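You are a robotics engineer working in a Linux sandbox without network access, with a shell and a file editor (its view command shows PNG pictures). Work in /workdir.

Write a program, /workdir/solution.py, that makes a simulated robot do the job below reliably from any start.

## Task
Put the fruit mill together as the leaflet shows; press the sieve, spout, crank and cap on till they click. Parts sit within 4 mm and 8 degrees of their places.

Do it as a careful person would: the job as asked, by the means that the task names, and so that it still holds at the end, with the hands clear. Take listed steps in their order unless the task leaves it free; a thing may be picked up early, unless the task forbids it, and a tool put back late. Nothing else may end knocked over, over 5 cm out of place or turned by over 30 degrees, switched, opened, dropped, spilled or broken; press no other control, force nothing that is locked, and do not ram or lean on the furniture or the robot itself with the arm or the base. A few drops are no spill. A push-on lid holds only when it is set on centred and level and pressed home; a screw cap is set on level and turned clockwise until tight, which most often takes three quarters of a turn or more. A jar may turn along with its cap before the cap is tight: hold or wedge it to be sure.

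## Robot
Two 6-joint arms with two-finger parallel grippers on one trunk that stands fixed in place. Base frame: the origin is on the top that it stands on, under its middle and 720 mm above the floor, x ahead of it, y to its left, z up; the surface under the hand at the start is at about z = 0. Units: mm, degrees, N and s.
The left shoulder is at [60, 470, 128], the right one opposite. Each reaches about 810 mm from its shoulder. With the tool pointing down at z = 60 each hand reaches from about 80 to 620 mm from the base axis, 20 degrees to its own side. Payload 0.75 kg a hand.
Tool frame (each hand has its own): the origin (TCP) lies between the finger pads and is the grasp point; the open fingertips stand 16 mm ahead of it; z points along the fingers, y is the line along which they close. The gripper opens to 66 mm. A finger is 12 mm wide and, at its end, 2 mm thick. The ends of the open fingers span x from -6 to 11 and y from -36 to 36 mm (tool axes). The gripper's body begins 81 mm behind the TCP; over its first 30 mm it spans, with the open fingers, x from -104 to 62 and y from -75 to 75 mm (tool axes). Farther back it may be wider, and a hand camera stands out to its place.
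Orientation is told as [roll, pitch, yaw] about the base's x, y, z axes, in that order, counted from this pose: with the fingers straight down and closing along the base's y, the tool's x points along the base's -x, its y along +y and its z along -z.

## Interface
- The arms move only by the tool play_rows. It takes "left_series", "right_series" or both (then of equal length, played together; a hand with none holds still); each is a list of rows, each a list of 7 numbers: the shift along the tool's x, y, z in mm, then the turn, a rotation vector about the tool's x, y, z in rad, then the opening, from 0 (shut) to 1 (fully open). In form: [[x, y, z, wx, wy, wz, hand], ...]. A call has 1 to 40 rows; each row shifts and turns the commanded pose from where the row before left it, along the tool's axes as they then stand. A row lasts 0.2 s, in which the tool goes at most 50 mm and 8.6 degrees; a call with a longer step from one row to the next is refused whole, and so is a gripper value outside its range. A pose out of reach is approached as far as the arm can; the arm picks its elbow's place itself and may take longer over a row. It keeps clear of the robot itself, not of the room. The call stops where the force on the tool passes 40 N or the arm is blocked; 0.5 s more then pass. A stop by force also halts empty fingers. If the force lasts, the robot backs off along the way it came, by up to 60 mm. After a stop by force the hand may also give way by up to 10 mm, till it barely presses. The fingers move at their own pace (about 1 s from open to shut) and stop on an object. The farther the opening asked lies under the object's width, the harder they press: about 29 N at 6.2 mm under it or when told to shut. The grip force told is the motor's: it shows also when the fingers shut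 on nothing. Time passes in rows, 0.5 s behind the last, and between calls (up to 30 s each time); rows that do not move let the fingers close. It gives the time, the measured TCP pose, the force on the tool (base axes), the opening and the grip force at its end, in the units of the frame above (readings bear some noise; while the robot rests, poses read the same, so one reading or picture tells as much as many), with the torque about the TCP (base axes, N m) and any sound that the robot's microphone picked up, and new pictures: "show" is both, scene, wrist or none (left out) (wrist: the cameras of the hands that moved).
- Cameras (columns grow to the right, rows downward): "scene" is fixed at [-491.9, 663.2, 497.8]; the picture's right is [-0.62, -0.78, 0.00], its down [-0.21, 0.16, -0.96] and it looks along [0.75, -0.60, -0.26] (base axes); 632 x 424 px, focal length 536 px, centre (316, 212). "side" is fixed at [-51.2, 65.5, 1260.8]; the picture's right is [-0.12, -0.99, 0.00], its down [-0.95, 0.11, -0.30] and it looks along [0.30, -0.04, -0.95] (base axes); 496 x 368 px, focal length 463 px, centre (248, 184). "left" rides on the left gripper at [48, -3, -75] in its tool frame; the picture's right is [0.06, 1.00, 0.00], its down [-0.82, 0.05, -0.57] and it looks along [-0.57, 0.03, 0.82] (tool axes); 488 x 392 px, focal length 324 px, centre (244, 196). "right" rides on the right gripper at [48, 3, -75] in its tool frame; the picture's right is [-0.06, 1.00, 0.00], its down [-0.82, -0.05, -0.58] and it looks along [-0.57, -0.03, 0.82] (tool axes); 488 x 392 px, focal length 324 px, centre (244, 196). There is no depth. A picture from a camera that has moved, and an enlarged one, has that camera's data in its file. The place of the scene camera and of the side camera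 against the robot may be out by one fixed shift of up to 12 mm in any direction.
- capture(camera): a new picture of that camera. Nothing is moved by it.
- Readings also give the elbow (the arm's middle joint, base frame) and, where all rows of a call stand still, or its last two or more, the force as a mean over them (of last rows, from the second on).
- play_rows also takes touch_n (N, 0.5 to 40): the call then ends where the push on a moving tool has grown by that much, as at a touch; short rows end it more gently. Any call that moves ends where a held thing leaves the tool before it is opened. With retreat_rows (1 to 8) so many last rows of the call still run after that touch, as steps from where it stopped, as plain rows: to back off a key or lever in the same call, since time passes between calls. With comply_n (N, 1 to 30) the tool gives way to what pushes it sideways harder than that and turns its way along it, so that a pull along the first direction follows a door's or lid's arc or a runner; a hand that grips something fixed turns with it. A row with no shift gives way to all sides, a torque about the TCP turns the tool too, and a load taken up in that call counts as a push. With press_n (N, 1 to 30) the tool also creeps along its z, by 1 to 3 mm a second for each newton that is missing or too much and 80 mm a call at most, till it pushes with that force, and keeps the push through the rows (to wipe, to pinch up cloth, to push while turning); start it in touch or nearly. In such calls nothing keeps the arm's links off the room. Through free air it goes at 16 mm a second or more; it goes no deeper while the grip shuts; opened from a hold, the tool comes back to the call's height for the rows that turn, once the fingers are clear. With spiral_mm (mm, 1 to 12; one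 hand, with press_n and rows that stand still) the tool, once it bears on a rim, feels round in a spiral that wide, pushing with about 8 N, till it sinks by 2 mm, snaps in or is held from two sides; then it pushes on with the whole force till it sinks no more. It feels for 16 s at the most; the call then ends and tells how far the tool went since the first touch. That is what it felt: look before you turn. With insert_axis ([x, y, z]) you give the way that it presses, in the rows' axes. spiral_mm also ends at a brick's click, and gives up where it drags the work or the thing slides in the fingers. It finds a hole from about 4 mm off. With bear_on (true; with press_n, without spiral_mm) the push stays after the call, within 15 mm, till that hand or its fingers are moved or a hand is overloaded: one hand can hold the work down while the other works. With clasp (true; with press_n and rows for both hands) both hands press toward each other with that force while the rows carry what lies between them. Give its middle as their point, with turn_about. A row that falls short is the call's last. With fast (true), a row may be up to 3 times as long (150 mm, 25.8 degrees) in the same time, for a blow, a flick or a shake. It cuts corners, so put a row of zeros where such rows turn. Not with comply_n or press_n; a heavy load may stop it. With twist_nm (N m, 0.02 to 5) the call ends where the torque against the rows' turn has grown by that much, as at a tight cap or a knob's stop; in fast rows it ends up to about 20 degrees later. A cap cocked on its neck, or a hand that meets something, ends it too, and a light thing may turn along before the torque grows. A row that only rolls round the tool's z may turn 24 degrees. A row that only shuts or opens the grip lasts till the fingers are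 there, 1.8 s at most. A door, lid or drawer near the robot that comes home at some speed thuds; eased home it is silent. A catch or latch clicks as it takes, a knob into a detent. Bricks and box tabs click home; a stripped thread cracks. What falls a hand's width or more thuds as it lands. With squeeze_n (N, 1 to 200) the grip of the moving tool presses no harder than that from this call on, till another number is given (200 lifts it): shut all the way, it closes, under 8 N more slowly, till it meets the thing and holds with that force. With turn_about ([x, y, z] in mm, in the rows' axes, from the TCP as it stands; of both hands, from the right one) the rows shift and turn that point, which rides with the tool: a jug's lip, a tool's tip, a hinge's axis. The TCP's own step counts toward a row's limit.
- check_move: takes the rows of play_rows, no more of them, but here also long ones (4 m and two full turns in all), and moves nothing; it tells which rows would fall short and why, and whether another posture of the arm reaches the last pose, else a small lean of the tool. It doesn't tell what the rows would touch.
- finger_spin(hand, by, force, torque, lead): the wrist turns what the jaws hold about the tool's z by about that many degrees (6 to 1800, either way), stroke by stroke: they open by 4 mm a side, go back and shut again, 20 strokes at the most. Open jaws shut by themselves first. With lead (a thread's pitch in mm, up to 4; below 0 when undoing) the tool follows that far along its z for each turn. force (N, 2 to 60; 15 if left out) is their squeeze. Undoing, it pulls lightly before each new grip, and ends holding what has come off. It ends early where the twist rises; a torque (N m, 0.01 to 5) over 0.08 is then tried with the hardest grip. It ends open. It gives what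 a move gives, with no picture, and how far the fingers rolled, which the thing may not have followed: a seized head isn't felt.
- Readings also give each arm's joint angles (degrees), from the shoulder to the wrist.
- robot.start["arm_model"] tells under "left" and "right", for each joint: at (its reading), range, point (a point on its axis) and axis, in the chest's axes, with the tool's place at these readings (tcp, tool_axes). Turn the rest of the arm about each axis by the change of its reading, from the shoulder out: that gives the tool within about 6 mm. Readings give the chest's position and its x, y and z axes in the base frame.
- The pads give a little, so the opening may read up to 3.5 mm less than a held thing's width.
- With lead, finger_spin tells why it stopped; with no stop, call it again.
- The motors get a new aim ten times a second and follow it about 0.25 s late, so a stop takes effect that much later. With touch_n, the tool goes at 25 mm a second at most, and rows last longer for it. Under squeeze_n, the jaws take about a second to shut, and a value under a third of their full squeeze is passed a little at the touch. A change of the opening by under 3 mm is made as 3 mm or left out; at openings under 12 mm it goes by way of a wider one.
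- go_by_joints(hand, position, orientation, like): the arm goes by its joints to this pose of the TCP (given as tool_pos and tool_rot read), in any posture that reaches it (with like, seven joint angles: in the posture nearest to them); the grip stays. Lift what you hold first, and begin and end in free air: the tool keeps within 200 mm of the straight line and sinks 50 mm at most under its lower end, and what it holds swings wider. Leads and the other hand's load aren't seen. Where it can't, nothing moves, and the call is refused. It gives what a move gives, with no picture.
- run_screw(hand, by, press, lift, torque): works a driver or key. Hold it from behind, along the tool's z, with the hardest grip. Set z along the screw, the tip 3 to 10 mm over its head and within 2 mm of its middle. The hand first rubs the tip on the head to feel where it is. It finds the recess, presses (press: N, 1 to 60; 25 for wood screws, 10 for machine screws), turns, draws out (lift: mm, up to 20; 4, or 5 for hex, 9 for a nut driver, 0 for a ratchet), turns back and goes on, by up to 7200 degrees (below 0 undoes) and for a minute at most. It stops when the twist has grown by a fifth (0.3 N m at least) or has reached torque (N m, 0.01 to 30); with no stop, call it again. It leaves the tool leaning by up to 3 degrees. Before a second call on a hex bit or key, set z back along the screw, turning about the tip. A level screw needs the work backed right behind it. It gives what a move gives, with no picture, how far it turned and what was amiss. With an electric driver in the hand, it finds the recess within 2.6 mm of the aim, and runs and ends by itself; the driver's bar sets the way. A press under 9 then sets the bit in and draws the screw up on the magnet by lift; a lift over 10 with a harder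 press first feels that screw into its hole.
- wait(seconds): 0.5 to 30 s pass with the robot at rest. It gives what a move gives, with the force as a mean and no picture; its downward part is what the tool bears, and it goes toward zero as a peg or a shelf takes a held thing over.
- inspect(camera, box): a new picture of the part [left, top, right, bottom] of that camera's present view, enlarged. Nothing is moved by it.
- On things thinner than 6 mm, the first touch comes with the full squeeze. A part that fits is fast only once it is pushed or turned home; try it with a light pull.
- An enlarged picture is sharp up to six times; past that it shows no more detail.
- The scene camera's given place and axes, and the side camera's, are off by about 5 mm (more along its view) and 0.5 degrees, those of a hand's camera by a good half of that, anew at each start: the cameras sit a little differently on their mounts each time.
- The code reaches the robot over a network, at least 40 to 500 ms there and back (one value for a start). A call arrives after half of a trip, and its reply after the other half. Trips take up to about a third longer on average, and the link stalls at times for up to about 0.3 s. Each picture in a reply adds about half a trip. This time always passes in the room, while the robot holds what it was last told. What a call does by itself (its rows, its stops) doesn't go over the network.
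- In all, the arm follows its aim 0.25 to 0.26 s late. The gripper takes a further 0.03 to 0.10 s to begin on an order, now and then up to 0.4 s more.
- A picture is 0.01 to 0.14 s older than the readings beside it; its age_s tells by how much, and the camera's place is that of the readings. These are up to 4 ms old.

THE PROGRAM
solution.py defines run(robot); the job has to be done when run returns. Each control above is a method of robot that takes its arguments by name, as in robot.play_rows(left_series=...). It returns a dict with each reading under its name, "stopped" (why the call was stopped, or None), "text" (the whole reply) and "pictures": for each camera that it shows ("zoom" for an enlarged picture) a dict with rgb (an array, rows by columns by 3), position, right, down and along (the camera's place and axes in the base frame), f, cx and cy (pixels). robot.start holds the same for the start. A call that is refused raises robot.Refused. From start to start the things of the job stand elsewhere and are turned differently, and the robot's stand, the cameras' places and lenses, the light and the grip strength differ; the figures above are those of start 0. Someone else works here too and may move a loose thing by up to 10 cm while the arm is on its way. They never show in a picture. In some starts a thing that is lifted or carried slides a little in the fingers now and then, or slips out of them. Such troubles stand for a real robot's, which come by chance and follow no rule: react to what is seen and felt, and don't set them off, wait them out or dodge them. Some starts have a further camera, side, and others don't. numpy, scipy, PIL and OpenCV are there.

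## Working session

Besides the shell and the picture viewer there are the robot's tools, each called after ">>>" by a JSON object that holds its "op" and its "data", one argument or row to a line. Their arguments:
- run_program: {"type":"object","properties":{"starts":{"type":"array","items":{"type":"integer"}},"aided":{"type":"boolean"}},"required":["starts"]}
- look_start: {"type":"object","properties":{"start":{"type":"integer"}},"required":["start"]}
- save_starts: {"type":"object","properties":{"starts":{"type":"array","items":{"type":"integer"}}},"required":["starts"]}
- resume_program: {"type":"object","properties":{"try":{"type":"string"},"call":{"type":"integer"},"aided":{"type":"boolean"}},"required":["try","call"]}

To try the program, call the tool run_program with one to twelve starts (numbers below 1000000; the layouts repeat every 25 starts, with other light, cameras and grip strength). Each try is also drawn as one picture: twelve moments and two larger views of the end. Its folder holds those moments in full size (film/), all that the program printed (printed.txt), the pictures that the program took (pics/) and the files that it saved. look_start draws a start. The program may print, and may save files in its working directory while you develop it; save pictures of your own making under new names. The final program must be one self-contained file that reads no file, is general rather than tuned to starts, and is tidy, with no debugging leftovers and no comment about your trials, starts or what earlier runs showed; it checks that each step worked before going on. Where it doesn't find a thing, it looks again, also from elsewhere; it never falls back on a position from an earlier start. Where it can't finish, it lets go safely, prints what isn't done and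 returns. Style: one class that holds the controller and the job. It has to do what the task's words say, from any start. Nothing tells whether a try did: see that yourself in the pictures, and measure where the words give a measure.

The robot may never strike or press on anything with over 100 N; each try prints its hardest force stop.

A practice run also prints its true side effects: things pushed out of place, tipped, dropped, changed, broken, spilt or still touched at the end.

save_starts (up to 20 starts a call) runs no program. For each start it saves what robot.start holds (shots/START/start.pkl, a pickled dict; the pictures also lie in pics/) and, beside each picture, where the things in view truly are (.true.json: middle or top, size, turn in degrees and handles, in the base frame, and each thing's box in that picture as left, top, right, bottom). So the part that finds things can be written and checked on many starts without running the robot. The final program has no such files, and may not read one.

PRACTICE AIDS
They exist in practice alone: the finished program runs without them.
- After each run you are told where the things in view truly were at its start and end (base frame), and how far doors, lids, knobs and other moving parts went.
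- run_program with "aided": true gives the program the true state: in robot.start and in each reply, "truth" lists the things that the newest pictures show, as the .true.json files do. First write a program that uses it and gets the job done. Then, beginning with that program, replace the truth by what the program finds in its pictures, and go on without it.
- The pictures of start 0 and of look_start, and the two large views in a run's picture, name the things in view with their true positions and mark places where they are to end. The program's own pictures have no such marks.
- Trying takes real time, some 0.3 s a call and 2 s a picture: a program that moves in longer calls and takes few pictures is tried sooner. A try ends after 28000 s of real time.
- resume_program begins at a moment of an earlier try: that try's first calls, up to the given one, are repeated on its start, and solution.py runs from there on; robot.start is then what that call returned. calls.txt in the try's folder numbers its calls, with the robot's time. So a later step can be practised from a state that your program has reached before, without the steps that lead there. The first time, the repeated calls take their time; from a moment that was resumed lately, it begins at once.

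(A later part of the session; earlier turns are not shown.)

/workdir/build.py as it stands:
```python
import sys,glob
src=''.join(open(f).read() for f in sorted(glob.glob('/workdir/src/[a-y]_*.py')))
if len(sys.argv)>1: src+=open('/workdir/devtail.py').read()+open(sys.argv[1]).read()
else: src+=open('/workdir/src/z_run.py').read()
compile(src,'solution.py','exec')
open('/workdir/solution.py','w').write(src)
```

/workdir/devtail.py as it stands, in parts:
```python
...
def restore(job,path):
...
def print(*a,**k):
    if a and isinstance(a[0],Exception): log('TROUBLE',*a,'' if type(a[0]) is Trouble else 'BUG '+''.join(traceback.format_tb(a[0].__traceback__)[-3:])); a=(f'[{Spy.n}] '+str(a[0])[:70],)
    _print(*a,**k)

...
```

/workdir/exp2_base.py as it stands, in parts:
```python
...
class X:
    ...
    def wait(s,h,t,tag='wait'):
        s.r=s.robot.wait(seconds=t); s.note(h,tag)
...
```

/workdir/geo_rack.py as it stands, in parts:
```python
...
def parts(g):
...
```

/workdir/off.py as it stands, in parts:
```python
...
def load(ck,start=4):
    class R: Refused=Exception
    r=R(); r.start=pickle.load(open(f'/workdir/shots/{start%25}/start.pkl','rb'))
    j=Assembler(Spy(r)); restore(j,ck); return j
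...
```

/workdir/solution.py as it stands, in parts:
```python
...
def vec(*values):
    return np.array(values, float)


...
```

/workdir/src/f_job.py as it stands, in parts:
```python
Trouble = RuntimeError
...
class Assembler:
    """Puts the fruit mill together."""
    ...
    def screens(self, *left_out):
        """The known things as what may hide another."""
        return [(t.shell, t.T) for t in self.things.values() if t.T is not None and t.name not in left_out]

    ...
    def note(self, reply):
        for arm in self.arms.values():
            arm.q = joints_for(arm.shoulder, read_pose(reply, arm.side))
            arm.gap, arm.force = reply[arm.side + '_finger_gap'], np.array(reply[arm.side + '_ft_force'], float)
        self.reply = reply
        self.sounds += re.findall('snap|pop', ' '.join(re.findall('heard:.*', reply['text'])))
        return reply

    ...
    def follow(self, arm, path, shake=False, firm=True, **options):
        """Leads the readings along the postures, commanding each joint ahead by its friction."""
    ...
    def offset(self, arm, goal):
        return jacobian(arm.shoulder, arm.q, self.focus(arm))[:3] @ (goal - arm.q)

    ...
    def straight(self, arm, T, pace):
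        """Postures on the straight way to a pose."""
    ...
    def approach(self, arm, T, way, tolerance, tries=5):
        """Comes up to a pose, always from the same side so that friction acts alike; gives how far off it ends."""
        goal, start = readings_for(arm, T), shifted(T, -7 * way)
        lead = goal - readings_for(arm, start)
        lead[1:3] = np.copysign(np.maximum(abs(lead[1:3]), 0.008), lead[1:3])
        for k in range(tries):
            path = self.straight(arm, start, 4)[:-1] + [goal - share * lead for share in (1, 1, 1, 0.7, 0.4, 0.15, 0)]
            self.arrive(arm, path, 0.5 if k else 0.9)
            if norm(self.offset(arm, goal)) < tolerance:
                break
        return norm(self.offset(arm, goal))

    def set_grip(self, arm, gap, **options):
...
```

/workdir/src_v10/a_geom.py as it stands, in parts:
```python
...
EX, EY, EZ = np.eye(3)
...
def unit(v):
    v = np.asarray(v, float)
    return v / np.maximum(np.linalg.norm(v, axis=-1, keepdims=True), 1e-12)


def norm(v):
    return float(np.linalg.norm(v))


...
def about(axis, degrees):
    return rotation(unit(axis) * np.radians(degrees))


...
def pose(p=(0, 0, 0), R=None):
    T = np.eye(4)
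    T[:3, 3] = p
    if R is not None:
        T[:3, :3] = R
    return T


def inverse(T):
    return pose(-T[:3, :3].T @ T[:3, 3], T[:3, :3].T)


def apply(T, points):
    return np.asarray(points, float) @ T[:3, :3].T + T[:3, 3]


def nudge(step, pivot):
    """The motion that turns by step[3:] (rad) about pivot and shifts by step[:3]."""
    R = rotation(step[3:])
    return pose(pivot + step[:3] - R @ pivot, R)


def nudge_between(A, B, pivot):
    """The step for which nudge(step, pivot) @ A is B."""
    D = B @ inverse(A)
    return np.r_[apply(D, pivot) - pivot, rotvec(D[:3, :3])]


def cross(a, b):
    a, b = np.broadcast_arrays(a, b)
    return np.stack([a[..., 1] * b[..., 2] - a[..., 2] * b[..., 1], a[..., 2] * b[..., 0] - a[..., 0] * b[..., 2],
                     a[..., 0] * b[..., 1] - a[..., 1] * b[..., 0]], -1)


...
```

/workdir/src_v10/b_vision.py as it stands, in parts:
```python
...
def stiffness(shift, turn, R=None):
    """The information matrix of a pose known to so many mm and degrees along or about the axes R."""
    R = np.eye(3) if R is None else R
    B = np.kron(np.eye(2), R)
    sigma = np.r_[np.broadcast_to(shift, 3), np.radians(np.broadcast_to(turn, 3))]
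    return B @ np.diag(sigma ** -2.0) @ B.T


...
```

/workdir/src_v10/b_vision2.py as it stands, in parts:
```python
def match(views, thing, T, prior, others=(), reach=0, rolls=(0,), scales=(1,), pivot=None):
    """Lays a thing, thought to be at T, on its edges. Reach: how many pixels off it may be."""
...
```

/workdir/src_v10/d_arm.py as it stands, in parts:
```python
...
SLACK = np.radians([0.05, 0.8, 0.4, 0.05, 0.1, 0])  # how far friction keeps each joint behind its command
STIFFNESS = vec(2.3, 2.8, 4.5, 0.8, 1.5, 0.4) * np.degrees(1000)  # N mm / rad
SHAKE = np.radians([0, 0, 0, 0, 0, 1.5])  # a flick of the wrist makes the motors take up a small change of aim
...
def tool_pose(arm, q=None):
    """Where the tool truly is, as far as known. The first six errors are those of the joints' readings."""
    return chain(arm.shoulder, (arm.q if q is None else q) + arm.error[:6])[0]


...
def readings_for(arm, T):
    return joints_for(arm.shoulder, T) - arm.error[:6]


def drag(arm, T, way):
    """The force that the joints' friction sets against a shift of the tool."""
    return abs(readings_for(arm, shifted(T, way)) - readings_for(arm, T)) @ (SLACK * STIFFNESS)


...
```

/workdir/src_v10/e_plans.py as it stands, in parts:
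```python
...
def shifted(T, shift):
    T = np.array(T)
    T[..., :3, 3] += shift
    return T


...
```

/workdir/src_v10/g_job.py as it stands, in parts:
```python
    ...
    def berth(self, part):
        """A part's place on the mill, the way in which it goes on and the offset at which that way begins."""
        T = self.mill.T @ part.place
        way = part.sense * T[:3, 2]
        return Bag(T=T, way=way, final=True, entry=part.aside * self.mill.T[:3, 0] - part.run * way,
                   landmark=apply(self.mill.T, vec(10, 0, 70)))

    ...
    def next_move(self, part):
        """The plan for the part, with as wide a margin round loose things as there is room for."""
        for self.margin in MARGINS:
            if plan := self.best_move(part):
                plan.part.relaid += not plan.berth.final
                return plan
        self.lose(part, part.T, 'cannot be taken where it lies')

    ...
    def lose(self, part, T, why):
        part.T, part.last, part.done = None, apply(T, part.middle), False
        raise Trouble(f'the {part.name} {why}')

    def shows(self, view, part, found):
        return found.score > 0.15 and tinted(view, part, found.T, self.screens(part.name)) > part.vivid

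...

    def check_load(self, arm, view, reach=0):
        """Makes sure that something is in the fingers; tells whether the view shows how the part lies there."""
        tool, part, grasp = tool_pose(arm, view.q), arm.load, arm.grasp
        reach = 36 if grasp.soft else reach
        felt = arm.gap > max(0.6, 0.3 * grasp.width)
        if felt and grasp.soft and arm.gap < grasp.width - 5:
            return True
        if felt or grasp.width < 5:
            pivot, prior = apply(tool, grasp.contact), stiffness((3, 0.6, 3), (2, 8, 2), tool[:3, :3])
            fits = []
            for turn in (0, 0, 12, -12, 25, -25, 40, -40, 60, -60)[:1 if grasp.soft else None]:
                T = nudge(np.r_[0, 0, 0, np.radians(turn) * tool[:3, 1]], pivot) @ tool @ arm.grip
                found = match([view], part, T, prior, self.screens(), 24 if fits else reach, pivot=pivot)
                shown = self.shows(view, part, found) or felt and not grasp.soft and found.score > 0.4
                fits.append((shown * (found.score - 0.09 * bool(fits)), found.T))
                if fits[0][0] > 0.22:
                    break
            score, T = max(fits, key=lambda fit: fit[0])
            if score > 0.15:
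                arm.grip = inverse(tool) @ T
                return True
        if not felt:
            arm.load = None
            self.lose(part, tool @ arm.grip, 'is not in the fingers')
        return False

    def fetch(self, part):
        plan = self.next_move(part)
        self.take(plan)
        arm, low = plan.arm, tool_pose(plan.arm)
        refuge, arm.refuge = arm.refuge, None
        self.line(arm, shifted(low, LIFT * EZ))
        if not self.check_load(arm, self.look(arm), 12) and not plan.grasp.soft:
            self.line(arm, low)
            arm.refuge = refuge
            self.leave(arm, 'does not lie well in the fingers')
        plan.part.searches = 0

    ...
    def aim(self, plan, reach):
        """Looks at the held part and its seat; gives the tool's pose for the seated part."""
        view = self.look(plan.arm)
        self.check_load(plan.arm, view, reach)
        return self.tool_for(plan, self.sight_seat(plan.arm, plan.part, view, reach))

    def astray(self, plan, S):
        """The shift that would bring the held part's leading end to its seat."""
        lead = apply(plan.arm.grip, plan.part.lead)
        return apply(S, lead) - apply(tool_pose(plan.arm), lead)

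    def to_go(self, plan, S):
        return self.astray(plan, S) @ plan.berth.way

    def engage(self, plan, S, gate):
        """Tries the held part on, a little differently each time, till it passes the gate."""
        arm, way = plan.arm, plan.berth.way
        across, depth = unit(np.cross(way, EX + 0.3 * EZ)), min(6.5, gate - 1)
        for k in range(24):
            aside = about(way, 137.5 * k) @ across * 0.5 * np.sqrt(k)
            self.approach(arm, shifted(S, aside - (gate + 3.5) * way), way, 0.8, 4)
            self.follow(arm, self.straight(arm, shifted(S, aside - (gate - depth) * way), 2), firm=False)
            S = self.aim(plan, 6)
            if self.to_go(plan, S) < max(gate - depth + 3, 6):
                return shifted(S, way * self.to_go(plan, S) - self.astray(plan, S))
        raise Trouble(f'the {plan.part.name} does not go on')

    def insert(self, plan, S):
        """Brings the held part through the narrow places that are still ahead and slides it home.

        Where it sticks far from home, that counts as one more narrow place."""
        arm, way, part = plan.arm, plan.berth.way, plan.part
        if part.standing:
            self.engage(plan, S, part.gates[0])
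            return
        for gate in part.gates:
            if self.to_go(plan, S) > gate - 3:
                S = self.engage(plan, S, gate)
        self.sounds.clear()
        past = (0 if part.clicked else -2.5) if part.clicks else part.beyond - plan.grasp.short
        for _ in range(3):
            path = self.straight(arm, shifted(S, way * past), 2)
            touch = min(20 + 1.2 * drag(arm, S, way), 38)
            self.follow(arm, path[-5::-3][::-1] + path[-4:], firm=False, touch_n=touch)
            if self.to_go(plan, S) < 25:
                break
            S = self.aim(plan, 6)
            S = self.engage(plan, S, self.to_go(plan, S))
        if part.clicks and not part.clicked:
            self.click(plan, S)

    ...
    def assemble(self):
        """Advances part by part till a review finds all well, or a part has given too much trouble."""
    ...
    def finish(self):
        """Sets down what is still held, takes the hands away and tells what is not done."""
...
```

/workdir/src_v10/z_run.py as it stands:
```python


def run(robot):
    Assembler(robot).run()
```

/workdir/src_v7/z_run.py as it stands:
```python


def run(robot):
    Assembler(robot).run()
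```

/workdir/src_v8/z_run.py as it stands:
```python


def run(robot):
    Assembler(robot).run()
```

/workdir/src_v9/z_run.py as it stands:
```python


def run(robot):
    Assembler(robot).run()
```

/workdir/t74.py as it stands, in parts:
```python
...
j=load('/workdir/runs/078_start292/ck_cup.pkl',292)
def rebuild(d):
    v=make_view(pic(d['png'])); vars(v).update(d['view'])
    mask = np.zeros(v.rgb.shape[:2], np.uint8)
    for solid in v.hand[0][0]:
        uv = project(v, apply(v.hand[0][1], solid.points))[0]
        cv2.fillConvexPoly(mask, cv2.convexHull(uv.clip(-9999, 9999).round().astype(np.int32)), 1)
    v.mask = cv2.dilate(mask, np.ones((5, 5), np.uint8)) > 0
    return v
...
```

```bash
cd /workdir && sed -n 546,680p src/g_job.py; cat > t76.py <<'E'
exec(open('/workdir/t74.py').read().split("if __name__")[0])
def fit(d,g,turns,pen):
    part=j.things[d['part']]; view=d['v']; tool=d['tool']; pivot=apply(tool,d['grasp'].contact); prior=stiffness((3,0.6,3),(2,8,2),tool[:3,:3]); res=[]
    for turn in turns:
        T=nudge(np.r_[0,0,0,np.radians(turn)*tool[:3,1]],pivot)@tool@g
        f=match([view],part,T,prior,d['screens'],max(d['reach'],6) if turn else d['reach'],pivot=pivot)
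        res.append((f.score-pen*bool(turn),f.score,inverse(tool)@f.T))
    return max(res,key=lambda r:r[0])[1:]
for f in sys.argv[1:]:
    out=[]; key=None
    for d in pickle.load(open(f'/workdir/held/{f}.pkl','rb')):
        if d['part']=='crank': continue
        d['v']=rebuild(d)
        if key!=(d['plan'],d['part']): key=(d['plan'],d['part']); ga=gb=first=d['g0']; out.append((d['run'],d['part'],[]))
        sa,ga=fit(d,ga,(0,),0); sb,gb=fit(d,gb,(0,4.5,-4.5),0.02); c=d['grasp'].contact; lead=j.things[d['part']].lead
        rel=lambda g: np.r_[apply(g,lead)-apply(first,lead),np.degrees(nudge_between(first,g,c)[3:])]
        out[-1][2].append((d['n'],d['reach'],d['togo'],sa,rel(ga),sb,rel(gb))); del d['v']
    pickle.dump(out,open(f'/workdir/held/{f}.chain','wb'))
E
export OMP_NUM_THREADS=1 OPENBLAS_NUM_THREADS=1; time (ls held | grep "^07[4-8].*pkl\|^071.*pkl\|^073.*pkl" | sed 's/.pkl//' | xargs -P2 -n8 timeout 560 python3 t76.py 2>&1 | tail -3)
```

```text
    def misfit(self, part):
        """How far a part is short of its place, how far beside it and by what angle it is turned from it."""
        berth = self.berth(part)
        step = apply(berth.T, part.middle * EZ) - apply(part.T, part.middle * EZ)
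        short = step @ berth.way
        turn = max(angle(part.T[:3, k], berth.T[:3, k]) for k in ((0, 2) if part.keyed else (2,)))
        return short, norm(step - short * berth.way), turn

    def threaded(self, part):
        """Whether the part is so near its seat that it is pushed there rather than fetched."""
        short, beside, _ = self.misfit(part)
        return -6 < short < part.run and beside < part.play and angle(part.T[:3, 2], self.berth(part).T[:3, 2]) < 25

    def sits(self, part):
        """Whether the part is in its place; a little more is allowed once it has been pushed often enough.

        A vessel that is not quite upright is perched on the rim of its ring."""
        (short, beside, turn), lenient = self.misfit(part), part.pushes >= part.patience
        if part.clicks:
            return part.clicked and self.threaded(part) and turn < (6.5 if part.keyed else 8)
        return (-4 < short < part.leeway[lenient] and beside < (3.8 if lenient else 3)
                and turn < (3.3 if part.standing and not lenient else 7))

    def recover(self):
        """After a mishap: learns what the hands still hold and brings them into the clear."""
        for arm in self.arms.values():
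            arm.shunned.append(arm.q)
            if arm.load is not None:
                self.set_grip(arm, 0)
                try:
                    self.check_load(arm, self.look(arm), 20)
                except Trouble as trouble:
                    print(trouble)
            if arm.load is None and arm.opening == 0:
                self.set_grip(arm, opened(arm.grasp, 6), squeeze_n=200)
            self.withdraw(arm)

    def due(self):
        return next((part for part in self.parts if not part.done), None)

    def advance(self, part):
        """Does the next step that brings the part toward its place, from whatever state things are in."""
        holder = next((arm for arm in self.arms.values() if arm.load is not None), None)
        missing = [p for p in self.parts if p.T is None and (p is part or p.last is not None)]
        if holder is not None:
            self.put(self.revise(holder))
        elif missing:
            self.find_again(missing[0])
        elif self.sits(part):
            part.T, part.done = self.berth(part).T, True
            for arm in self.arms.values():
                arm.shunned.clear()
        elif self.threaded(part) and part.keyed and part.clicked:
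            self.trim(part)
        elif self.threaded(part):
            self.push_home(part)
        else:
            self.fetch(part)

    def review(self):
        """Looks the finished mill over; a part that is out of place counts as not done. Tells whether all is well."""
        self.measure(self.parts, apply(self.mill.T, vec(60, 0, 90)), 300, 4)
        self.trim(self.things['crank'])
        for part in self.parts:
            part.pushes = max(part.pushes, part.patience)
            part.done = self.sits(part)
        return self.due() is None

    def assemble(self):
        """Advances part by part till a review finds all well, or a part has given too much trouble."""
        reviews, troubled = 0, False
        while True:
            part = self.due()
            try:
                if troubled:
                    troubled = False
                    self.recover()
                if part is None:
                    reviews += 1
                    if reviews > 3 or self.review():
                        return
                elif part.setbacks < SETBACKS and part.steps < 40:
                    part.steps += 1
                    self.advance(part)
                else:
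                    return
            except Exception as trouble:
                print(trouble)
                troubled = True
                if part is not None:
                    part.setbacks += 1

    def set_down(self, arm):
        """Lays the held part on the first free spot that the arm reaches."""
        part, bodies = arm.load, self.bodies()
        for T in self.stations(part, [arm]):
            cost, S = best_pick(arm, part, T, arm.grasp, bodies)
            if np.isfinite(cost):
                arm.plan = Bag(part=part, arm=arm, grasp=arm.grasp, put=S, berth=parking(T))
                return self.put(arm.plan)
        raise Trouble(f'there is no place to set the {part.name} down')

    def finish(self):
        """Sets down what is still held, takes the hands away and tells what is not done."""
        for arm in self.arms.values():
            try:
                self.withdraw(arm)
                if arm.load is not None:
                    self.set_down(arm)
                self.travel(arm, self.lookout(arm, HOME))
            except Exception as trouble:
                print(trouble)
        undone = [part.name for part in self.parts if not part.done]
        print('Not done: ' + ', '.join(undone) if undone else 'The mill is put together.')

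    def run(self):
        for attempt in range(3):
            try:
                self.survey(attempt)
            except Exception as trouble:
                print(trouble)
            else:
                self.assemble()
                break
        self.finish()
real	2m44.774s
user	4m58.790s
sys	0m10.786s
```

```bash
cd /workdir && cat > t77.py <<'E'
import pickle,glob,collections,numpy as np
np.set_printoptions(precision=1,suppress=True,linewidth=200,floatmode='fixed')
S=collections.defaultdict(list); ex=[]
for f in sorted(glob.glob('held/*.chain')):
    for run,part,rows in pickle.load(open(f,'rb')):
        if len(rows)<4: continue
        sa=np.array([r[3] for r in rows]); sb=np.array([r[5] for r in rows]); a=np.array([r[4] for r in rows]); b=np.array([r[6] for r in rows])
        ja=np.linalg.norm(np.diff(a[2:],axis=0)[:,:3],axis=1); jb=np.linalg.norm(np.diff(b[2:],axis=0)[:,:3],axis=1)
        ra=abs(np.diff(a[2:,4])); rb=abs(np.diff(b[2:,4]))
        S[part].append((sa.mean(),sb.mean(),ja.mean(),jb.mean(),ra.mean(),rb.mean(),abs(a-b).max()>1.5))
        if abs(a-b)[:,4].max()>2.2 and part not in('bowl','cup'): ex.append((run,part,rows))
for p,v in S.items(): print(p,len(v),' '.join('%.3f'%x for x in np.mean(v,0)))
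for run,part,rows in ex:
    print(run,part); print('   one ',' '.join('%.2f(%+.0f,%+.0f)'%(r[3],np.linalg.norm(r[4][:3]),r[4][4]) for r in rows[:9])); print('   many',' '.join('%.2f(%+.0f,%+.0f)'%(r[5],np.linalg.norm(r[6][:3]),r[6][4]) for r in rows[:9]))
E
python3 t77.py
```

```text
bowl 30 0.424 0.437 0.308 0.186 0.141 0.084 0.200
cup 31 0.482 0.483 0.152 0.162 0.128 0.138 0.000
auger 31 0.329 0.332 1.042 1.115 0.423 0.472 0.194
sieve 30 0.395 0.416 0.248 0.200 0.198 0.259 0.267
spout 31 0.549 0.549 0.366 0.366 0.236 0.236 0.000
collar 25 0.484 0.484 0.340 0.340 0.250 0.250 0.000
cap 24 0.485 0.487 0.292 0.279 0.424 0.591 0.083
hopper 24 0.363 0.365 0.379 0.380 0.151 0.149 0.042
pusher 23 0.443 0.443 0.241 0.241 0.055 0.055 0.000
071_start265 sieve
   one  0.44(+1,+0) 0.23(+2,-1) 0.25(+2,-1) 0.25(+3,-2) 0.38(+2,-2)
   many 0.44(+1,+0) 0.41(+0,-3) 0.42(+1,-4) 0.42(+1,-4) 0.39(+2,-2)
071_start266 sieve
   one  0.40(+1,-0) 0.32(+1,-0) 0.41(+1,-0) 0.41(+1,-0) 0.26(+2,-1)
   many 0.40(+1,-0) 0.32(+1,-0) 0.41(+1,-0) 0.41(+1,-0) 0.37(+3,-5)
073_start271 sieve
   one  0.37(+1,+0) 0.23(+1,-0) 0.29(+1,-0) 0.30(+1,-1) 0.44(+0,-1)
   many 0.37(+1,+0) 0.26(+1,-3) 0.32(+1,-3) 0.40(+2,-3) 0.36(+1,-3)
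073_start272 sieve
   one  0.30(+1,+1) 0.25(+1,+0) 0.28(+1,+1) 0.30(+1,+1) 0.29(+1,+1)
   many 0.34(+3,-2) 0.28(+3,-2) 0.33(+3,-2) 0.39(+3,-2) 0.38(+3,-2)
074_start276 cap
   one  0.51(+1,-2) 0.48(+1,-3) 0.47(+2,-3) 0.40(+2,-3) 0.46(+4,-5)
   many 0.51(+1,-2) 0.48(+1,-3) 0.47(+2,-3) 0.40(+2,-3) 0.53(+2,-3)
074_start278 sieve
   one  0.24(+2,+2) 0.21(+1,+1) 0.25(+2,+2) 0.26(+2,+2) 0.25(+2,+2)
   many 0.29(+3,-2) 0.31(+2,-0) 0.35(+2,+0) 0.43(+2,-0) 0.40(+2,-0)
074_start279 sieve
   one  0.25(+2,+2) 0.21(+1,+1) 0.27(+2,+1) 0.29(+1,+1) 0.27(+2,+1)
   many 0.31(+4,-2) 0.33(+2,-0) 0.37(+2,-0) 0.40(+2,-0) 0.38(+2,-0)
075_start282 sieve
   one  0.34(+1,-0) 0.21(+2,-3) 0.25(+1,-1) 0.26(+1,-1) 0.26(+1,-2)
   many 0.34(+1,-0) 0.26(+3,-5) 0.37(+2,-2) 0.38(+2,-3) 0.41(+2,-4)
075_start283 auger
   one  0.32(+2,-1) 0.35(+2,-1) 0.33(+2,-1) 0.34(+2,-0) 0.35(+1,-0) 0.23(+2,-0) 0.25(+4,+2) 0.31(+6,+2)
   many 0.32(+2,-1) 0.35(+2,-1) 0.33(+2,-1) 0.34(+2,-0) 0.35(+1,-0) 0.32(+6,+3) 0.30(+6,+3) 0.32(+6,+2)
075_start284 cap
   one  0.48(+4,-3) 0.46(+3,-3) 0.45(+4,-3) 0.38(+4,-3) 0.26(+4,-2)
   many 0.48(+4,-3) 0.46(+3,-3) 0.45(+4,-3) 0.38(+4,-3) 0.42(+5,-14)
075_start286 hopper
   one  0.26(+2,-3) 0.37(+3,-0) 0.40(+3,-0) 0.35(+3,+0) 0.39(+3,-0)
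   many 0.42(+3,-0) 0.38(+3,-0) 0.40(+3,-0) 0.35(+3,+0) 0.39(+3,-0)
```

```bash
cd /workdir && cp -r src src_v11 && grep -n "SETBACKS" src/* && cat > /tmp/e.py <<'E'
import sys; sys.path.insert(0,'/workdir')
from ed import *
G='/workdir/src/g_job.py'
s=open(G).read()
a=s.index("    def check_load(self"); b=s.index("    def fetch(self")
s=s[:a]+'''    def sight_load(self, arm, view, reach, felt):
        """The score and the pose of the held part's best fit. A wide look also tries it slipped round in the pads."""
        tool, part, grasp = tool_pose(arm, view.q), arm.load, arm.grasp
        pivot, prior = apply(tool, grasp.contact), stiffness((3, 0.6, 3), (2, 8, 2), tool[:3, :3])

        def fit(turn, reach, doubt):
            T = nudge(np.r_[0, 0, 0, np.radians(turn) * tool[:3, 1]], pivot) @ tool @ arm.grip
            found = match([view], part, T, prior, self.screens(), reach, pivot=pivot)
            shown = self.shows(view, part, found) or felt and not grasp.soft and found.score > 0.4
            return shown * (found.score - doubt), found.T

        if grasp.soft:
            return fit(0, 36, 0)
        fits = [fit(0, reach, 0)]
        if reach > 6 and not part.keyed:
            fits += [fit(turn, reach, 0.02) for turn in (4.5, -4.5)]
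        if all(score <= 0.22 for score, _ in fits):
            fits += [fit(turn, 24, 0.09) for turn in (0, 12, -12, 25, -25, 40, -40, 60, -60)]
        return max(fits, key=lambda scored: scored[0])

    def check_load(self, arm, view, reach=0):
        """Makes sure that something is in the fingers; tells whether the view shows how the part lies there."""
        tool, part, grasp = tool_pose(arm, view.q), arm.load, arm.grasp
        felt = arm.gap > max(0.6, 0.3 * grasp.width)
        if felt and grasp.soft and arm.gap < grasp.width - 5:
            return True
        if felt or grasp.width < 5:
            score, T = self.sight_load(arm, view, reach, felt)
            if score > 0.15:
                arm.grip = inverse(tool) @ T
                return True
        if not felt:
            arm.load = None
            self.lose(part, tool @ arm.grip, 'is not in the fingers')
        return False

'''+s[b:]
a=s.index("    def engage(self"); b=s.index("    def insert(self")
s=s[:a]+'''    def slide(self, plan, S, path):
        """Moves the held part along its way in, no farther than till it bears firmly on something."""
        self.follow(plan.arm, path, firm=False, touch_n=min(20 + 1.2 * drag(plan.arm, S, plan.berth.way), 38))

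    def engage(self, plan, S, gate):
        """Tries the held part on, a little differently each time, till it passes the gate."""
        arm, way, left = plan.arm, plan.berth.way, gate
        across, depth = unit(np.cross(way, EX + 0.3 * EZ)), min(6.5, gate - 1)
        for k in range(24 if gate >= plan.part.gates[0] else 8):
            aside = about(way, 137.5 * k) @ across * 0.5 * np.sqrt(k)
            self.approach(arm, shifted(S, aside - max(gate + 3.5, left + 2.5) * way), way, 0.8, 4)
            self.slide(plan, S, self.straight(arm, shifted(S, aside - (gate - depth) * way), 2))
            S = self.aim(plan, 8 if k else 6)
            left = self.to_go(plan, S)
            if left < max(gate - depth + 3, 6):
                return shifted(S, way * left - self.astray(plan, S))
        raise Trouble(f'the {plan.part.name} does not go on')

'''+s[b:]
old='''            touch = min(20 + 1.2 * drag(arm, S, way), 38)
            self.follow(arm, path[-5::-3][::-1] + path[-4:], firm=False, touch_n=touch)
'''
assert old in s
s=s.replace(old,'''            self.slide(plan, S, path[-5::-3][::-1] + path[-4:])
''')
open(G,'w').write(s)
E
python3 /tmp/e.py; sed -n '/^def drag/,/^def /p' src/d_arm.py src/e_plans.py; cat mk.sh; cat > x22.py <<'E'
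DRAW=True
def main(job):
    restore(job,'/workdir/runs/078_start292/ck_cup.pkl'); arm=job.arms['right']; part=job.things['auger']
    plan=job.next_move(part)
    arm.load, arm.grip, arm.grasp, arm.plan = part, np.array(GRIP), plan.grasp, plan; part.T=None
    job.note(job.robot.wait(seconds=0.5)); arm.opening=0.0; arm.adrift=True
    if BLIND:
        f=Assembler.sight_load; n=[0]
        def g(self,arm,view,reach,felt):
            n[0]+=1
            return f(self,arm,view,min(reach,6) if n[0]<BLIND else reach,felt)
        Assembler.sight_load=g
    job.parts=job.parts[:3]; job.review=lambda: True
    job.assemble(); job.finish()
SETBACKS=5
E
python3 -c "
import pickle; print('GRIP=',pickle.load(open('/tmp/grip.pkl','rb')).tolist()); print('BLIND=0')" >> x22.py; python3 build.py x22.py
```

```text
src/e_plans.py:5:SETBACKS = 10
src/g_job.py:627:                elif part.setbacks < SETBACKS and part.steps < 40:
def drag(arm, T, way):
    """The force that the joints' friction sets against a shift of the tool."""
    return abs(readings_for(arm, shifted(T, way)) - readings_for(arm, T)) @ (SLACK * STIFFNESS)


def calibrate(arms, sightings, mill):
#!/bin/bash
# mk.sh RUN/ck STOP [RUN/ck STOP ...]
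s="CKS=["; while [ $# -gt 0 ]; do s="$s('/workdir/runs/$1.pkl',$2),"; shift; shift; done
( echo "$s]"; cat x16.py ) > x17.py
python3 build.py x17.py
```

>>> {"op": "resume_program", "data": {
  "try": "077_start292",
  "call": 182
}}

```text
start 292: the program ran to its end; ended at 549 s after 29 calls; force stops 0; side effects: none; picture: runs/083_start292/film.png
truly, at the start (base frame, mm): pulp bowl middle [130.0, -162.0, 24.0], turned -88.0 degrees; peel cup middle [429.0, -174.0, 26.0], turned -80.0 degrees; auger middle [131.0, 75.0, 40.0], turned -94.0 degrees; mill seal middle [299.0, 155.0, 40.0], turned -11.0 degrees; brass collar middle [286.0, 100.0, 40.0], turned -122.0 degrees; hopper middle [139.0, -325.0, 37.0], turned 135.0 degrees; pusher middle [430.0, -365.0, 49.0], turned -12.0 degrees; cone sieve middle [210.0, 128.0, 40.0], turned 90.0 degrees; peel spout middle [213.0, 27.0, 40.0], turned 90.0 degrees; crank middle [341.0, 27.0, 41.0], turned 2.0 degrees; crank cap middle [365.0, 112.0, 40.0], turned 96.0 degrees; drying rack middle [259.0, 79.0, 17.0], turned -88.0 degrees; spindle middle [285.0, 257.0, 65.0], turned -90.0 degrees; leaflet middle [584.0, -160.0, 133.0], turned -90.0 degrees; hopper holder middle [375.0, -455.0, 11.0], turned -90.0 degrees; wing nut middle [200.0, 254.0, 19.0], turned -90.0 degrees
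truly, at the end (base frame, mm): pulp bowl middle [306.0, -215.0, 32.0], turned -66.0 degrees; peel cup middle [306.0, -291.0, 34.0], turned -23.0 degrees; auger middle [305.0, -155.0, 104.0], turned -179.0 degrees; mill seal middle [299.0, 155.0, 41.0], turned -178.0 degrees; brass collar middle [286.0, 100.0, 40.0], turned 63.0 degrees; hopper middle [139.0, -325.0, 37.0], turned 135.0 degrees; pusher middle [430.0, -365.0, 49.0], turned -12.0 degrees; cone sieve middle [210.0, 128.0, 40.0], turned 92.0 degrees; peel spout middle [213.0, 27.0, 40.0], turned 92.0 degrees; crank middle [341.0, 27.0, 41.0], turned 2.0 degrees; crank cap middle [365.0, 112.0, 40.0], turned -88.0 degrees; spindle middle [285.0, 257.0, 65.0], turned -90.0 degrees; drain disc middle [280.0, 372.0, 13.0], turned -90.0 degrees; press handle middle [365.0, 362.0, 17.0], turned -90.0 degrees; hopper holder middle [375.0, -455.0, 11.0], turned -90.0 degrees; washer middle [195.0, 382.0, 19.0], turned -90.0 degrees
The mill is put together.
calls 132 real 37
```

```bash
cd /workdir && grep -v "tint\|match" runs/083_start292/log.txt | cut -c1-150 | head -30; sed -i 's/^BLIND=0/BLIND=14/' x22.py && python3 build.py x22.py
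```

```text
[104] PUT auger final
[104] RESTATE [ 0.2 -1.4  0.3 -0.1  0.1 -0. ] True
[105]   restated [ 0.1 -0.7  0.1  0.1 -0.1  0. ]
[107]   to go 140.5
[108]   approach 0.7/0.1
[109]   to go 126.0
[113]   approach 1.1/0.6 0.7/0.8 0.6/0.6 0.2/0.9
[115]   to go 110.7
[115] engaged 118.7 at [110.7  -0.    0. ] rot [ 0.1 -0.7  0.4] aim [-2.2  4.6  5. ] F [ 2. -6. -1.] gap 29.9
[119]   approach 0.2/-0.8 0.8/-0.3 1.4/-0.2 1.9/0.3
[121]   to go 62.6
[121] engaged 69.5 at [62.6  0.   0. ] rot [ 0.1 -0.8  0.2] aim [-2.6  3.2  2.5] F [ 4. -5.  1.] gap 29.9
[123]   approach 0.6/1.0 0.3/-0.5
[125]   to go 37.0
[125] engaged 43.0 at [37. -0.  0.] rot [ 0.3  0.5 -0.1] aim [-3.2  2.   3.8] F [ 5. -4. -0.] gap 29.9
[126] seated at [-0.  -1.   0.3] rot [0.2 1.  0.4] aim [-7.5  1.9  4.6] F [13. -6.  4.] gap 29.9
[127]   grip 36.0 -> 35.7 0.0
[129]   grip 66.0 -> 66.0 0.1
[130] SITS auger True [-0.   1.1  0.4] False
[130] checkpoint auger
```

>>> {"op": "resume_program", "data": {
  "try": "077_start292",
  "call": 182
}}

```text
start 292: the program ran to its end; ended at 577 s after 40 calls; force stops 1, the hardest at 40 N; side effects: none; picture: runs/084_start292/film.png
truly, at the start (base frame, mm): pulp bowl middle [130.0, -162.0, 24.0], turned -88.0 degrees; peel cup middle [429.0, -174.0, 26.0], turned -80.0 degrees; auger middle [131.0, 75.0, 40.0], turned -94.0 degrees; mill seal middle [299.0, 155.0, 40.0], turned -11.0 degrees; brass collar middle [286.0, 100.0, 40.0], turned -122.0 degrees; hopper middle [139.0, -325.0, 37.0], turned 135.0 degrees; pusher middle [430.0, -365.0, 49.0], turned -12.0 degrees; cone sieve middle [210.0, 128.0, 40.0], turned 90.0 degrees; peel spout middle [213.0, 27.0, 40.0], turned 90.0 degrees; crank middle [341.0, 27.0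, 41.0], turned 2.0 degrees; crank cap middle [365.0, 112.0, 40.0], turned 96.0 degrees; drying rack middle [259.0, 79.0, 17.0], turned -88.0 degrees; spindle middle [285.0, 257.0, 65.0], turned -90.0 degrees; leaflet middle [584.0, -160.0, 133.0], turned -90.0 degrees; hopper holder middle [375.0, -455.0, 11.0], turned -90.0 degrees; wing nut middle [200.0, 254.0, 19.0], turned -90.0 degrees
truly, at the end (base frame, mm): pulp bowl middle [306.0, -215.0, 32.0], turned -66.0 degrees; peel cup middle [306.0, -291.0, 34.0], turned -23.0 degrees; auger middle [305.0, -155.0, 104.0], turned -179.0 degrees; mill seal middle [299.0, 155.0, 41.0], turned -178.0 degrees; brass collar middle [286.0, 100.0, 40.0], turned 63.0 degrees; hopper middle [139.0, -325.0, 37.0], turned 135.0 degrees; pusher middle [430.0, -365.0, 49.0], turned -12.0 degrees; cone sieve middle [210.0, 128.0, 40.0], turned 92.0 degrees; peel spout middle [213.0, 27.0, 40.0], turned 92.0 degrees; crank middle [341.0, 27.0, 41.0], turned 2.0 degrees; crank cap middle [365.0, 112.0, 40.0], turned -88.0 degrees; spindle middle [285.0, 257.0, 65.0], turned -90.0 degrees; drain disc middle [280.0, 372.0, 13.0], turned -90.0 degrees; hopper holder middle [375.0, -455.0, 11.0], turned -90.0 degrees; press handle middle [365.0, 362.0, 17.0], turned -90.0 degrees; washer middle [195.0, 382.0, 19.0], turned -90.0 degrees
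The mill is put together.
calls 143 real 61
```

```bash
cd /workdir && grep -v "tint" runs/084_start292/log.txt | cut -c1-210 | sed -n '18,70p'; python3 - <<'E'
import pickle
for n,k,kw,r in pickle.load(open('runs/084_start292/rec.pkl','rb')):
    if 'touch_n' in kw: print(n,round(kw['touch_n'],1),r['right_ft_force'],(r['stopped'] or '')[:90])
E
```

```text
[121]   match auger 0.29 228 [-0.1  2.7  1.1] [2.3 0.1 0.4]
[121]   match mill 0.39 470 [ 0.9 -2.5  0.9] [ 0.4 -0.  -0.1]
[121]   to go 74.4
[125]   approach 16.0/-14.0 2.4/-2.3 1.3/-1.6 0.6/0.7
[127]   match auger 0.28 230 [-0.   0.2 -0. ] [0.1 0.  0. ]
[127]   match mill 0.4 480 [ 1.3 -1.3  0.7] [-0.3  0.  -0.1]
[127]   to go 75.0
[130]   approach 0.9/0.4 1.5/0.3 0.7/0.2
[132]   match auger 0.23 199 [-0.2  0.7  0.2] [-1.4  0.2  0.1]
[132]   match mill 0.36 426 [ 1.2 -0.8  0.3] [-0.5  0.1 -0. ]
[132]   to go 62.2
[132] engaged 69.5 at [62.2  0.   0. ] rot [ 0.1 -1.3  0.4] aim [-1.4  2.6 -0.9] F [ 5. -6. -2.] gap 29.2
[133]   approach 0.7/-0.3
[135]   match auger 0.23 152 [0.5 1.7 1.6] [ 1.  -0.3  0.1]
[135]   match mill 0.4 382 [ 1.2 -1.2  0.8] [-0.2  0.  -0.2]
[135]   to go 34.3
[135] engaged 43.0 at [34.3 -0.   0. ] rot [0.1 1.  0.4] aim [-1.8  1.7 -0. ] F [ 5. -6. -0.] gap 29.2
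[136] seated at [ 4.2  0.6 -4.7] rot [ 0.2 -1.1 -0.2] aim [-6.   1.6  0.2] F [ 9. -7. -2.] gap 29.2
[137]   grip 36.0 -> 36.4 0.0
[139]   grip 66.0 -> 66.0 0.0
[140]   match mill 0.47 601 [ 1.  -0.9  0.6] [-0.1 -0.  -0.2]
[140]   match auger 0.32 132 [ 0.1  0.5 -0.8] [ 0.   0.2 -0.7]
[140] SITS auger True [0.  0.9 0.6] False
[140] checkpoint auger
[140] RESTATE [ 0.2 -0.2 -0.2 -0.3 -0.1 -0.2] True
[141]   restated [ 0.1 -0.1 -0.2 -0.  -0.1  0.2]
114 29.7 [-5.9, -3.4, -0.5] 
120 29.6 [1.3, 1.2, -0.6] stopped in row 6 (right hand): the force on the tool passed its limit at 40 N (the reading
126 29.8 [-10.2, -22.2, 1.5] 
131 29.8 [-6.1, -5.1, -1.8] 
134 29.6 [-5.6, -4.8, -0.2] 
136 29.7 [-7.3, -9.0, -2.2] 
```

```bash
cd /workdir && grep -v "tint\|match" runs/084_start292/log.txt | cut -c1-330 | sed -n '7,14p'; python3 - <<'E'
import pickle,glob,numpy as np
for n,k,kw,r in pickle.load(open('runs/084_start292/rec.pkl','rb')):
    if 115<n<127 and k=='play_rows': print(n,r['right_tool_pos'],r['right_tool_rot'],r['right_ft_force'])
import re
F=[]
for d in sorted(glob.glob('runs/07[3-8]_*/rec.pkl')):
    rec={n:(k,kw,r) for n,k,kw,r in pickle.load(open(d,'rb'))}
    for l in open(d[:-7]+'log.txt'):
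        m=re.match(r'\[(\d+)\]   approach (.*)',l)
        if m:
            n=int(m.group(1)); ms=m.group(2).split()
            for i,s in enumerate(ms):
                r=rec[n-len(ms)+1+i][2]
                F.append((max(np.linalg.norm(r[a+'_ft_force']) for a in('left','right')),d[5:17],n,s))
v=np.array([f[0] for f in F]); print(len(v),np.percentile(v,[50,90,99,99.7]).round(1))
print([(round(f[0]),)+f[1:] for f in sorted(F)[::-1][:22]])
E
```

```text
[113]   approach 1.6/-0.3 0.6/0.6 1.1/-0.0 0.4/0.7
[115]   to go 112.9
[115] engaged 118.7 at [112.9   0.    0. ] rot [ 0.1 -1.6  0.5] aim [-2.   4.8  4.7] F [ 3. -6. -0.] gap 29.2
[119]   approach 4.9/5.6 4.1/5.7 3.6/5.3 3.3/5.2
[120] REPLY stopped in row 6 (right hand): the force on the tool passed its limit at 40 N (the readings are from after the stop); the commanded pose is now the measured one stopped in row 6 (right hand): the force on the tool passed its limit at 40 N (the readings are from after the stop); the commanded pose is now the measured 
[121]   to go 74.4
[125]   approach 16.0/-14.0 2.4/-2.3 1.3/-1.6 0.6/0.7
[127]   to go 75.0
116 [305.8, -270.5, 112.7] [0.1, -32.6, 88.2] [-8.0, -13.9, -0.3]
117 [306.6, -270.6, 113.2] [0.2, -32.9, 87.7] [-6.8, -22.8, 2.7]
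118 [306.9, -270.3, 114.2] [0.5, -33.1, 87.2] [-8.9, -26.6, 1.8]
119 [306.8, -270.2, 114.1] [0.3, -33.1, 87.5] [-10.4, -29.7, 1.8]
120 [307.2, -270.4, 111.8] [-0.3, -32.1, 88.2] [1.3, 1.2, -0.6]
122 [305.5, -257.8, 129.0] [0.2, -33.8, 87.5] [-5.1, -3.0, -0.6]
123 [305.7, -269.5, 120.4] [0.3, -31.6, 87.8] [-5.4, -1.5, -1.2]
124 [305.4, -270.1, 119.5] [0.3, -31.4, 87.6] [-4.8, -2.1, -0.6]
125 [305.4, -272.4, 118.7] [0.6, -31.4, 87.2] [-4.5, -3.0, -1.0]
126 [307.7, -269.3, 114.5] [0.0, -30.0, 88.4] [-10.2, -22.2, 1.5]
2831 [ 6.1 12.1 16.  17.2]
[(19, '074_start275', 324, '1.7/-1.1'), (19, '074_start275', 324, '0.9/-2.1'), (18, '073_start271', 385, '0.4/0.3'), (18, '076_start291', 315, '0.9/-0.9'), (18, '074_start278', 351, '0.5/-0.1'), (17, '073_start271', 429, '0.5/-0.2'), (17, '074_start279', 134, '2.8/2.7'), (17, '074_start277', 351, '0.8/-0.1'), (17, '076_start290', 178, '0.4/-0.4'), (17, '073_start271', 378, '0.4/-1.2'), (17, '076_start310', 161, '1.6/1.2'), (17, '075_start284', 345, '1.7/1.5'), (17, '074_start295', 280, '0.3/0.6'), (17, '075_start284', 345, '0.9/0.7'), (17, '073_start273', 256, '0.5/-1.8'), (17, '073_start269', 373, '1.8/-0.1'), (17, '074_start276', 199, '1.4/-0.7'), (16, '073_start271', 385, '1.1/0.5'), (16, '076_start310', 167, '0.6/0.6'), (16, '078_start292', 155, '1.4/-0.8'), (16, '076_start290', 395, '1.4/-0.9'), (16, '074_start295', 342, '0.9/-0.8')]
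```

```bash
cd /workdir && sed -n 1,14p src/f_job.py && cat > /tmp/e.py <<'E'
F='/workdir/src/f_job.py'
s=open(F).read()
def sub(a,b):
    global s
    assert s.count(a)==1,a
    s=s.replace(a,b)
sub('''so that friction acts alike; gives how far off it ends."""
        goal, start = readings_for(arm, T), shifted(T, -7 * way)
''','''so that friction acts alike; gives how far off it ends.

        Where the tool bears on something, what it falls short by is no sag, and it does not try harder."""
        goal, start, lag = readings_for(arm, T), shifted(T, -7 * way), arm.lag
''')
sub('''            if norm(self.offset(arm, goal)) < tolerance:
                break
        return norm(self.offset(arm, goal))
''','''            miss = norm(self.offset(arm, goal))
            if miss > 2.5 and norm(arm.force) > BEARING:
                arm.lag = lag
                break
            if miss < tolerance:
                break
        return miss
''')
open(F,'w').write(s)
D='/workdir/src/d_arm.py'
s=open(D).read()
sub("STIFFNESS = vec(","BEARING = 21  # N; a force reading above this is more than friction\nSTIFFNESS = vec(")
open(D,'w').write(s)
E
python3 /tmp/e.py && python3 build.py x22.py && grep -n -B3 -A3 "^BEARING" solution.py
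```

```text
Trouble = RuntimeError

# Lookouts: bearing and distance from the shoulder, height, the fingers' tilt and the camera's turn.
HOME = (0, 240, 330, 0, 0)
LOOKOUTS = dict(
    right=[HOME, (0, 360, 330, 0, 0), (5, 330, 320, 0, 120), (50, 380, 320, 0, 130), (65, 390, 330, 0, 0),
           (35, 360, 330, 0, 0), (40, 380, 320, 0, -130), (72, 330, 320, 0, 110), (72, 240, 330, 0, 0),
           (66, 170, 270, -8, 45), (45, 170, 270, -18, 0), (55, 240, 330, 0, 0), (25, 240, 330, 0, 0),
           (0, 170, 270, -18, 0)],
    left=[HOME, (-45, 400, 330, 5, 0), (-65, 470, 330, 10, 0), (-72, 400, 330, 20, 0)])


881-WIDEST = 66.0
882-BASE_GUARD = [(0, 0), (118, 0), (118, 95), (106, 125), (106, 200), (0, 200)]  # the robot keeps its hands out of this
883-SLACK = np.radians([0.05, 0.8, 0.4, 0.05, 0.1, 0])  # how far friction keeps each joint behind its command
884:BEARING = 21  # N; a force reading above this is more than friction
885-STIFFNESS = vec(2.3, 2.8, 4.5, 0.8, 1.5, 0.4) * np.degrees(1000)  # N mm / rad
886-SHAKE = np.radians([0, 0, 0, 0, 0, 1.5])  # a flick of the wrist makes the motors take up a small change of aim
887-
```

>>> {"op": "resume_program", "data": {
  "try": "077_start292",
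  "call": 182
}}

```text
start 292: the program ran to its end; ended at 536 s after 24 calls; force stops 0; side effects: none; picture: runs/085_start292/film.png
truly, at the start (base frame, mm): pulp bowl middle [130.0, -162.0, 24.0], turned -88.0 degrees; peel cup middle [429.0, -174.0, 26.0], turned -80.0 degrees; auger middle [131.0, 75.0, 40.0], turned -94.0 degrees; mill seal middle [299.0, 155.0, 40.0], turned -11.0 degrees; brass collar middle [286.0, 100.0, 40.0], turned -122.0 degrees; hopper middle [139.0, -325.0, 37.0], turned 135.0 degrees; pusher middle [430.0, -365.0, 49.0], turned -12.0 degrees; cone sieve middle [210.0, 128.0, 40.0], turned 90.0 degrees; peel spout middle [213.0, 27.0, 40.0], turned 90.0 degrees; crank middle [341.0, 27.0, 41.0], turned 2.0 degrees; crank cap middle [365.0, 112.0, 40.0], turned 96.0 degrees; drying rack middle [259.0, 79.0, 17.0], turned -88.0 degrees; spindle middle [285.0, 257.0, 65.0], turned -90.0 degrees; leaflet middle [584.0, -160.0, 133.0], turned -90.0 degrees; hopper holder middle [375.0, -455.0, 11.0], turned -90.0 degrees; wing nut middle [200.0, 254.0, 19.0], turned -90.0 degrees
truly, at the end (base frame, mm): pulp bowl middle [306.0, -215.0, 32.0], turned -66.0 degrees; peel cup middle [306.0, -291.0, 34.0], turned -23.0 degrees; auger middle [305.0, -155.0, 104.0], turned -179.0 degrees; mill seal middle [299.0, 155.0, 41.0], turned -178.0 degrees; brass collar middle [286.0, 100.0, 40.0], turned 63.0 degrees; hopper middle [139.0, -325.0, 37.0], turned 135.0 degrees; pusher middle [430.0, -365.0, 49.0], turned -12.0 degrees; cone sieve middle [210.0, 128.0, 40.0], turned 92.0 degrees; peel spout middle [213.0, 27.0, 40.0], turned 92.0 degrees; crank middle [341.0, 27.0, 41.0], turned 2.0 degrees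; crank cap middle [365.0, 112.0, 40.0], turned -88.0 degrees; spindle middle [285.0, 257.0, 65.0], turned -90.0 degrees; drain disc middle [280.0, 372.0, 13.0], turned -90.0 degrees; press handle middle [365.0, 362.0, 17.0], turned -90.0 degrees; hopper holder middle [375.0, -455.0, 11.0], turned -90.0 degrees; washer middle [195.0, 382.0, 19.0], turned -90.0 degrees
The mill is put together.
calls 127 real 35
```

```bash
cd /workdir && python3 - <<'E'
s=open('x22.py').read()
s=s.replace("return f(self,arm,view,min(reach,6) if n[0]<BLIND else reach,felt)","return (0.3,tool_pose(arm,view.q)@arm.grip) if n[0]<BLIND and reach<20 else f(self,arm,view,reach,felt)")
s=s.replace("    if BLIND:\n","    if BLIND:\n        arm.grip=arm.grip@pose((0,0,4))\n")
open('x22.py','w').write(s)
E
python3 build.py x22.py
```

```text
(no output)
```

>>> {"op": "resume_program", "data": {
  "try": "077_start292",
  "call": 182
}}

```text
start 292: the program ran to its end; ended at 726 s after 105 calls; force stops 0; side effects: none; picture: runs/086_start292/film.png
truly, at the start (base frame, mm): pulp bowl middle [130.0, -162.0, 24.0], turned -88.0 degrees; peel cup middle [429.0, -174.0, 26.0], turned -80.0 degrees; auger middle [131.0, 75.0, 40.0], turned -94.0 degrees; mill seal middle [299.0, 155.0, 40.0], turned -11.0 degrees; brass collar middle [286.0, 100.0, 40.0], turned -122.0 degrees; hopper middle [139.0, -325.0, 37.0], turned 135.0 degrees; pusher middle [430.0, -365.0, 49.0], turned -12.0 degrees; cone sieve middle [210.0, 128.0, 40.0], turned 90.0 degrees; peel spout middle [213.0, 27.0, 40.0], turned 90.0 degrees; crank middle [341.0, 27.0, 41.0], turned 2.0 degrees; crank cap middle [365.0, 112.0, 40.0], turned 96.0 degrees; drying rack middle [259.0, 79.0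, 17.0], turned -88.0 degrees; spindle middle [285.0, 257.0, 65.0], turned -90.0 degrees; leaflet middle [584.0, -160.0, 133.0], turned -90.0 degrees; hopper holder middle [375.0, -455.0, 11.0], turned -90.0 degrees; wing nut middle [200.0, 254.0, 19.0], turned -90.0 degrees
truly, at the end (base frame, mm): pulp bowl middle [306.0, -215.0, 32.0], turned -66.0 degrees; peel cup middle [306.0, -291.0, 34.0], turned -23.0 degrees; auger middle [305.0, -155.0, 104.0], turned -179.0 degrees; mill seal middle [299.0, 155.0, 41.0], turned -178.0 degrees; brass collar middle [286.0, 100.0, 40.0], turned 63.0 degrees; hopper middle [139.0, -325.0, 37.0], turned 135.0 degrees; pusher middle [430.0, -365.0, 49.0], turned -12.0 degrees; cone sieve middle [210.0, 128.0, 40.0], turned 92.0 degrees; peel spout middle [213.0, 27.0, 40.0], turned 92.0 degrees; crank middle [341.0, 27.0, 41.0], turned 2.0 degrees; crank cap middle [365.0, 112.0, 40.0], turned -88.0 degrees; spindle middle [285.0, 257.0, 65.0], turned -90.0 degrees; drain disc middle [280.0, 372.0, 13.0], turned -90.0 degrees; press handle middle [365.0, 362.0, 17.0], turned -90.0 degrees; hopper holder middle [375.0, -455.0, 11.0], turned -90.0 degrees; washer middle [195.0, 382.0, 19.0], turned -90.0 degrees
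The mill is put together.
calls 208 real 131
```

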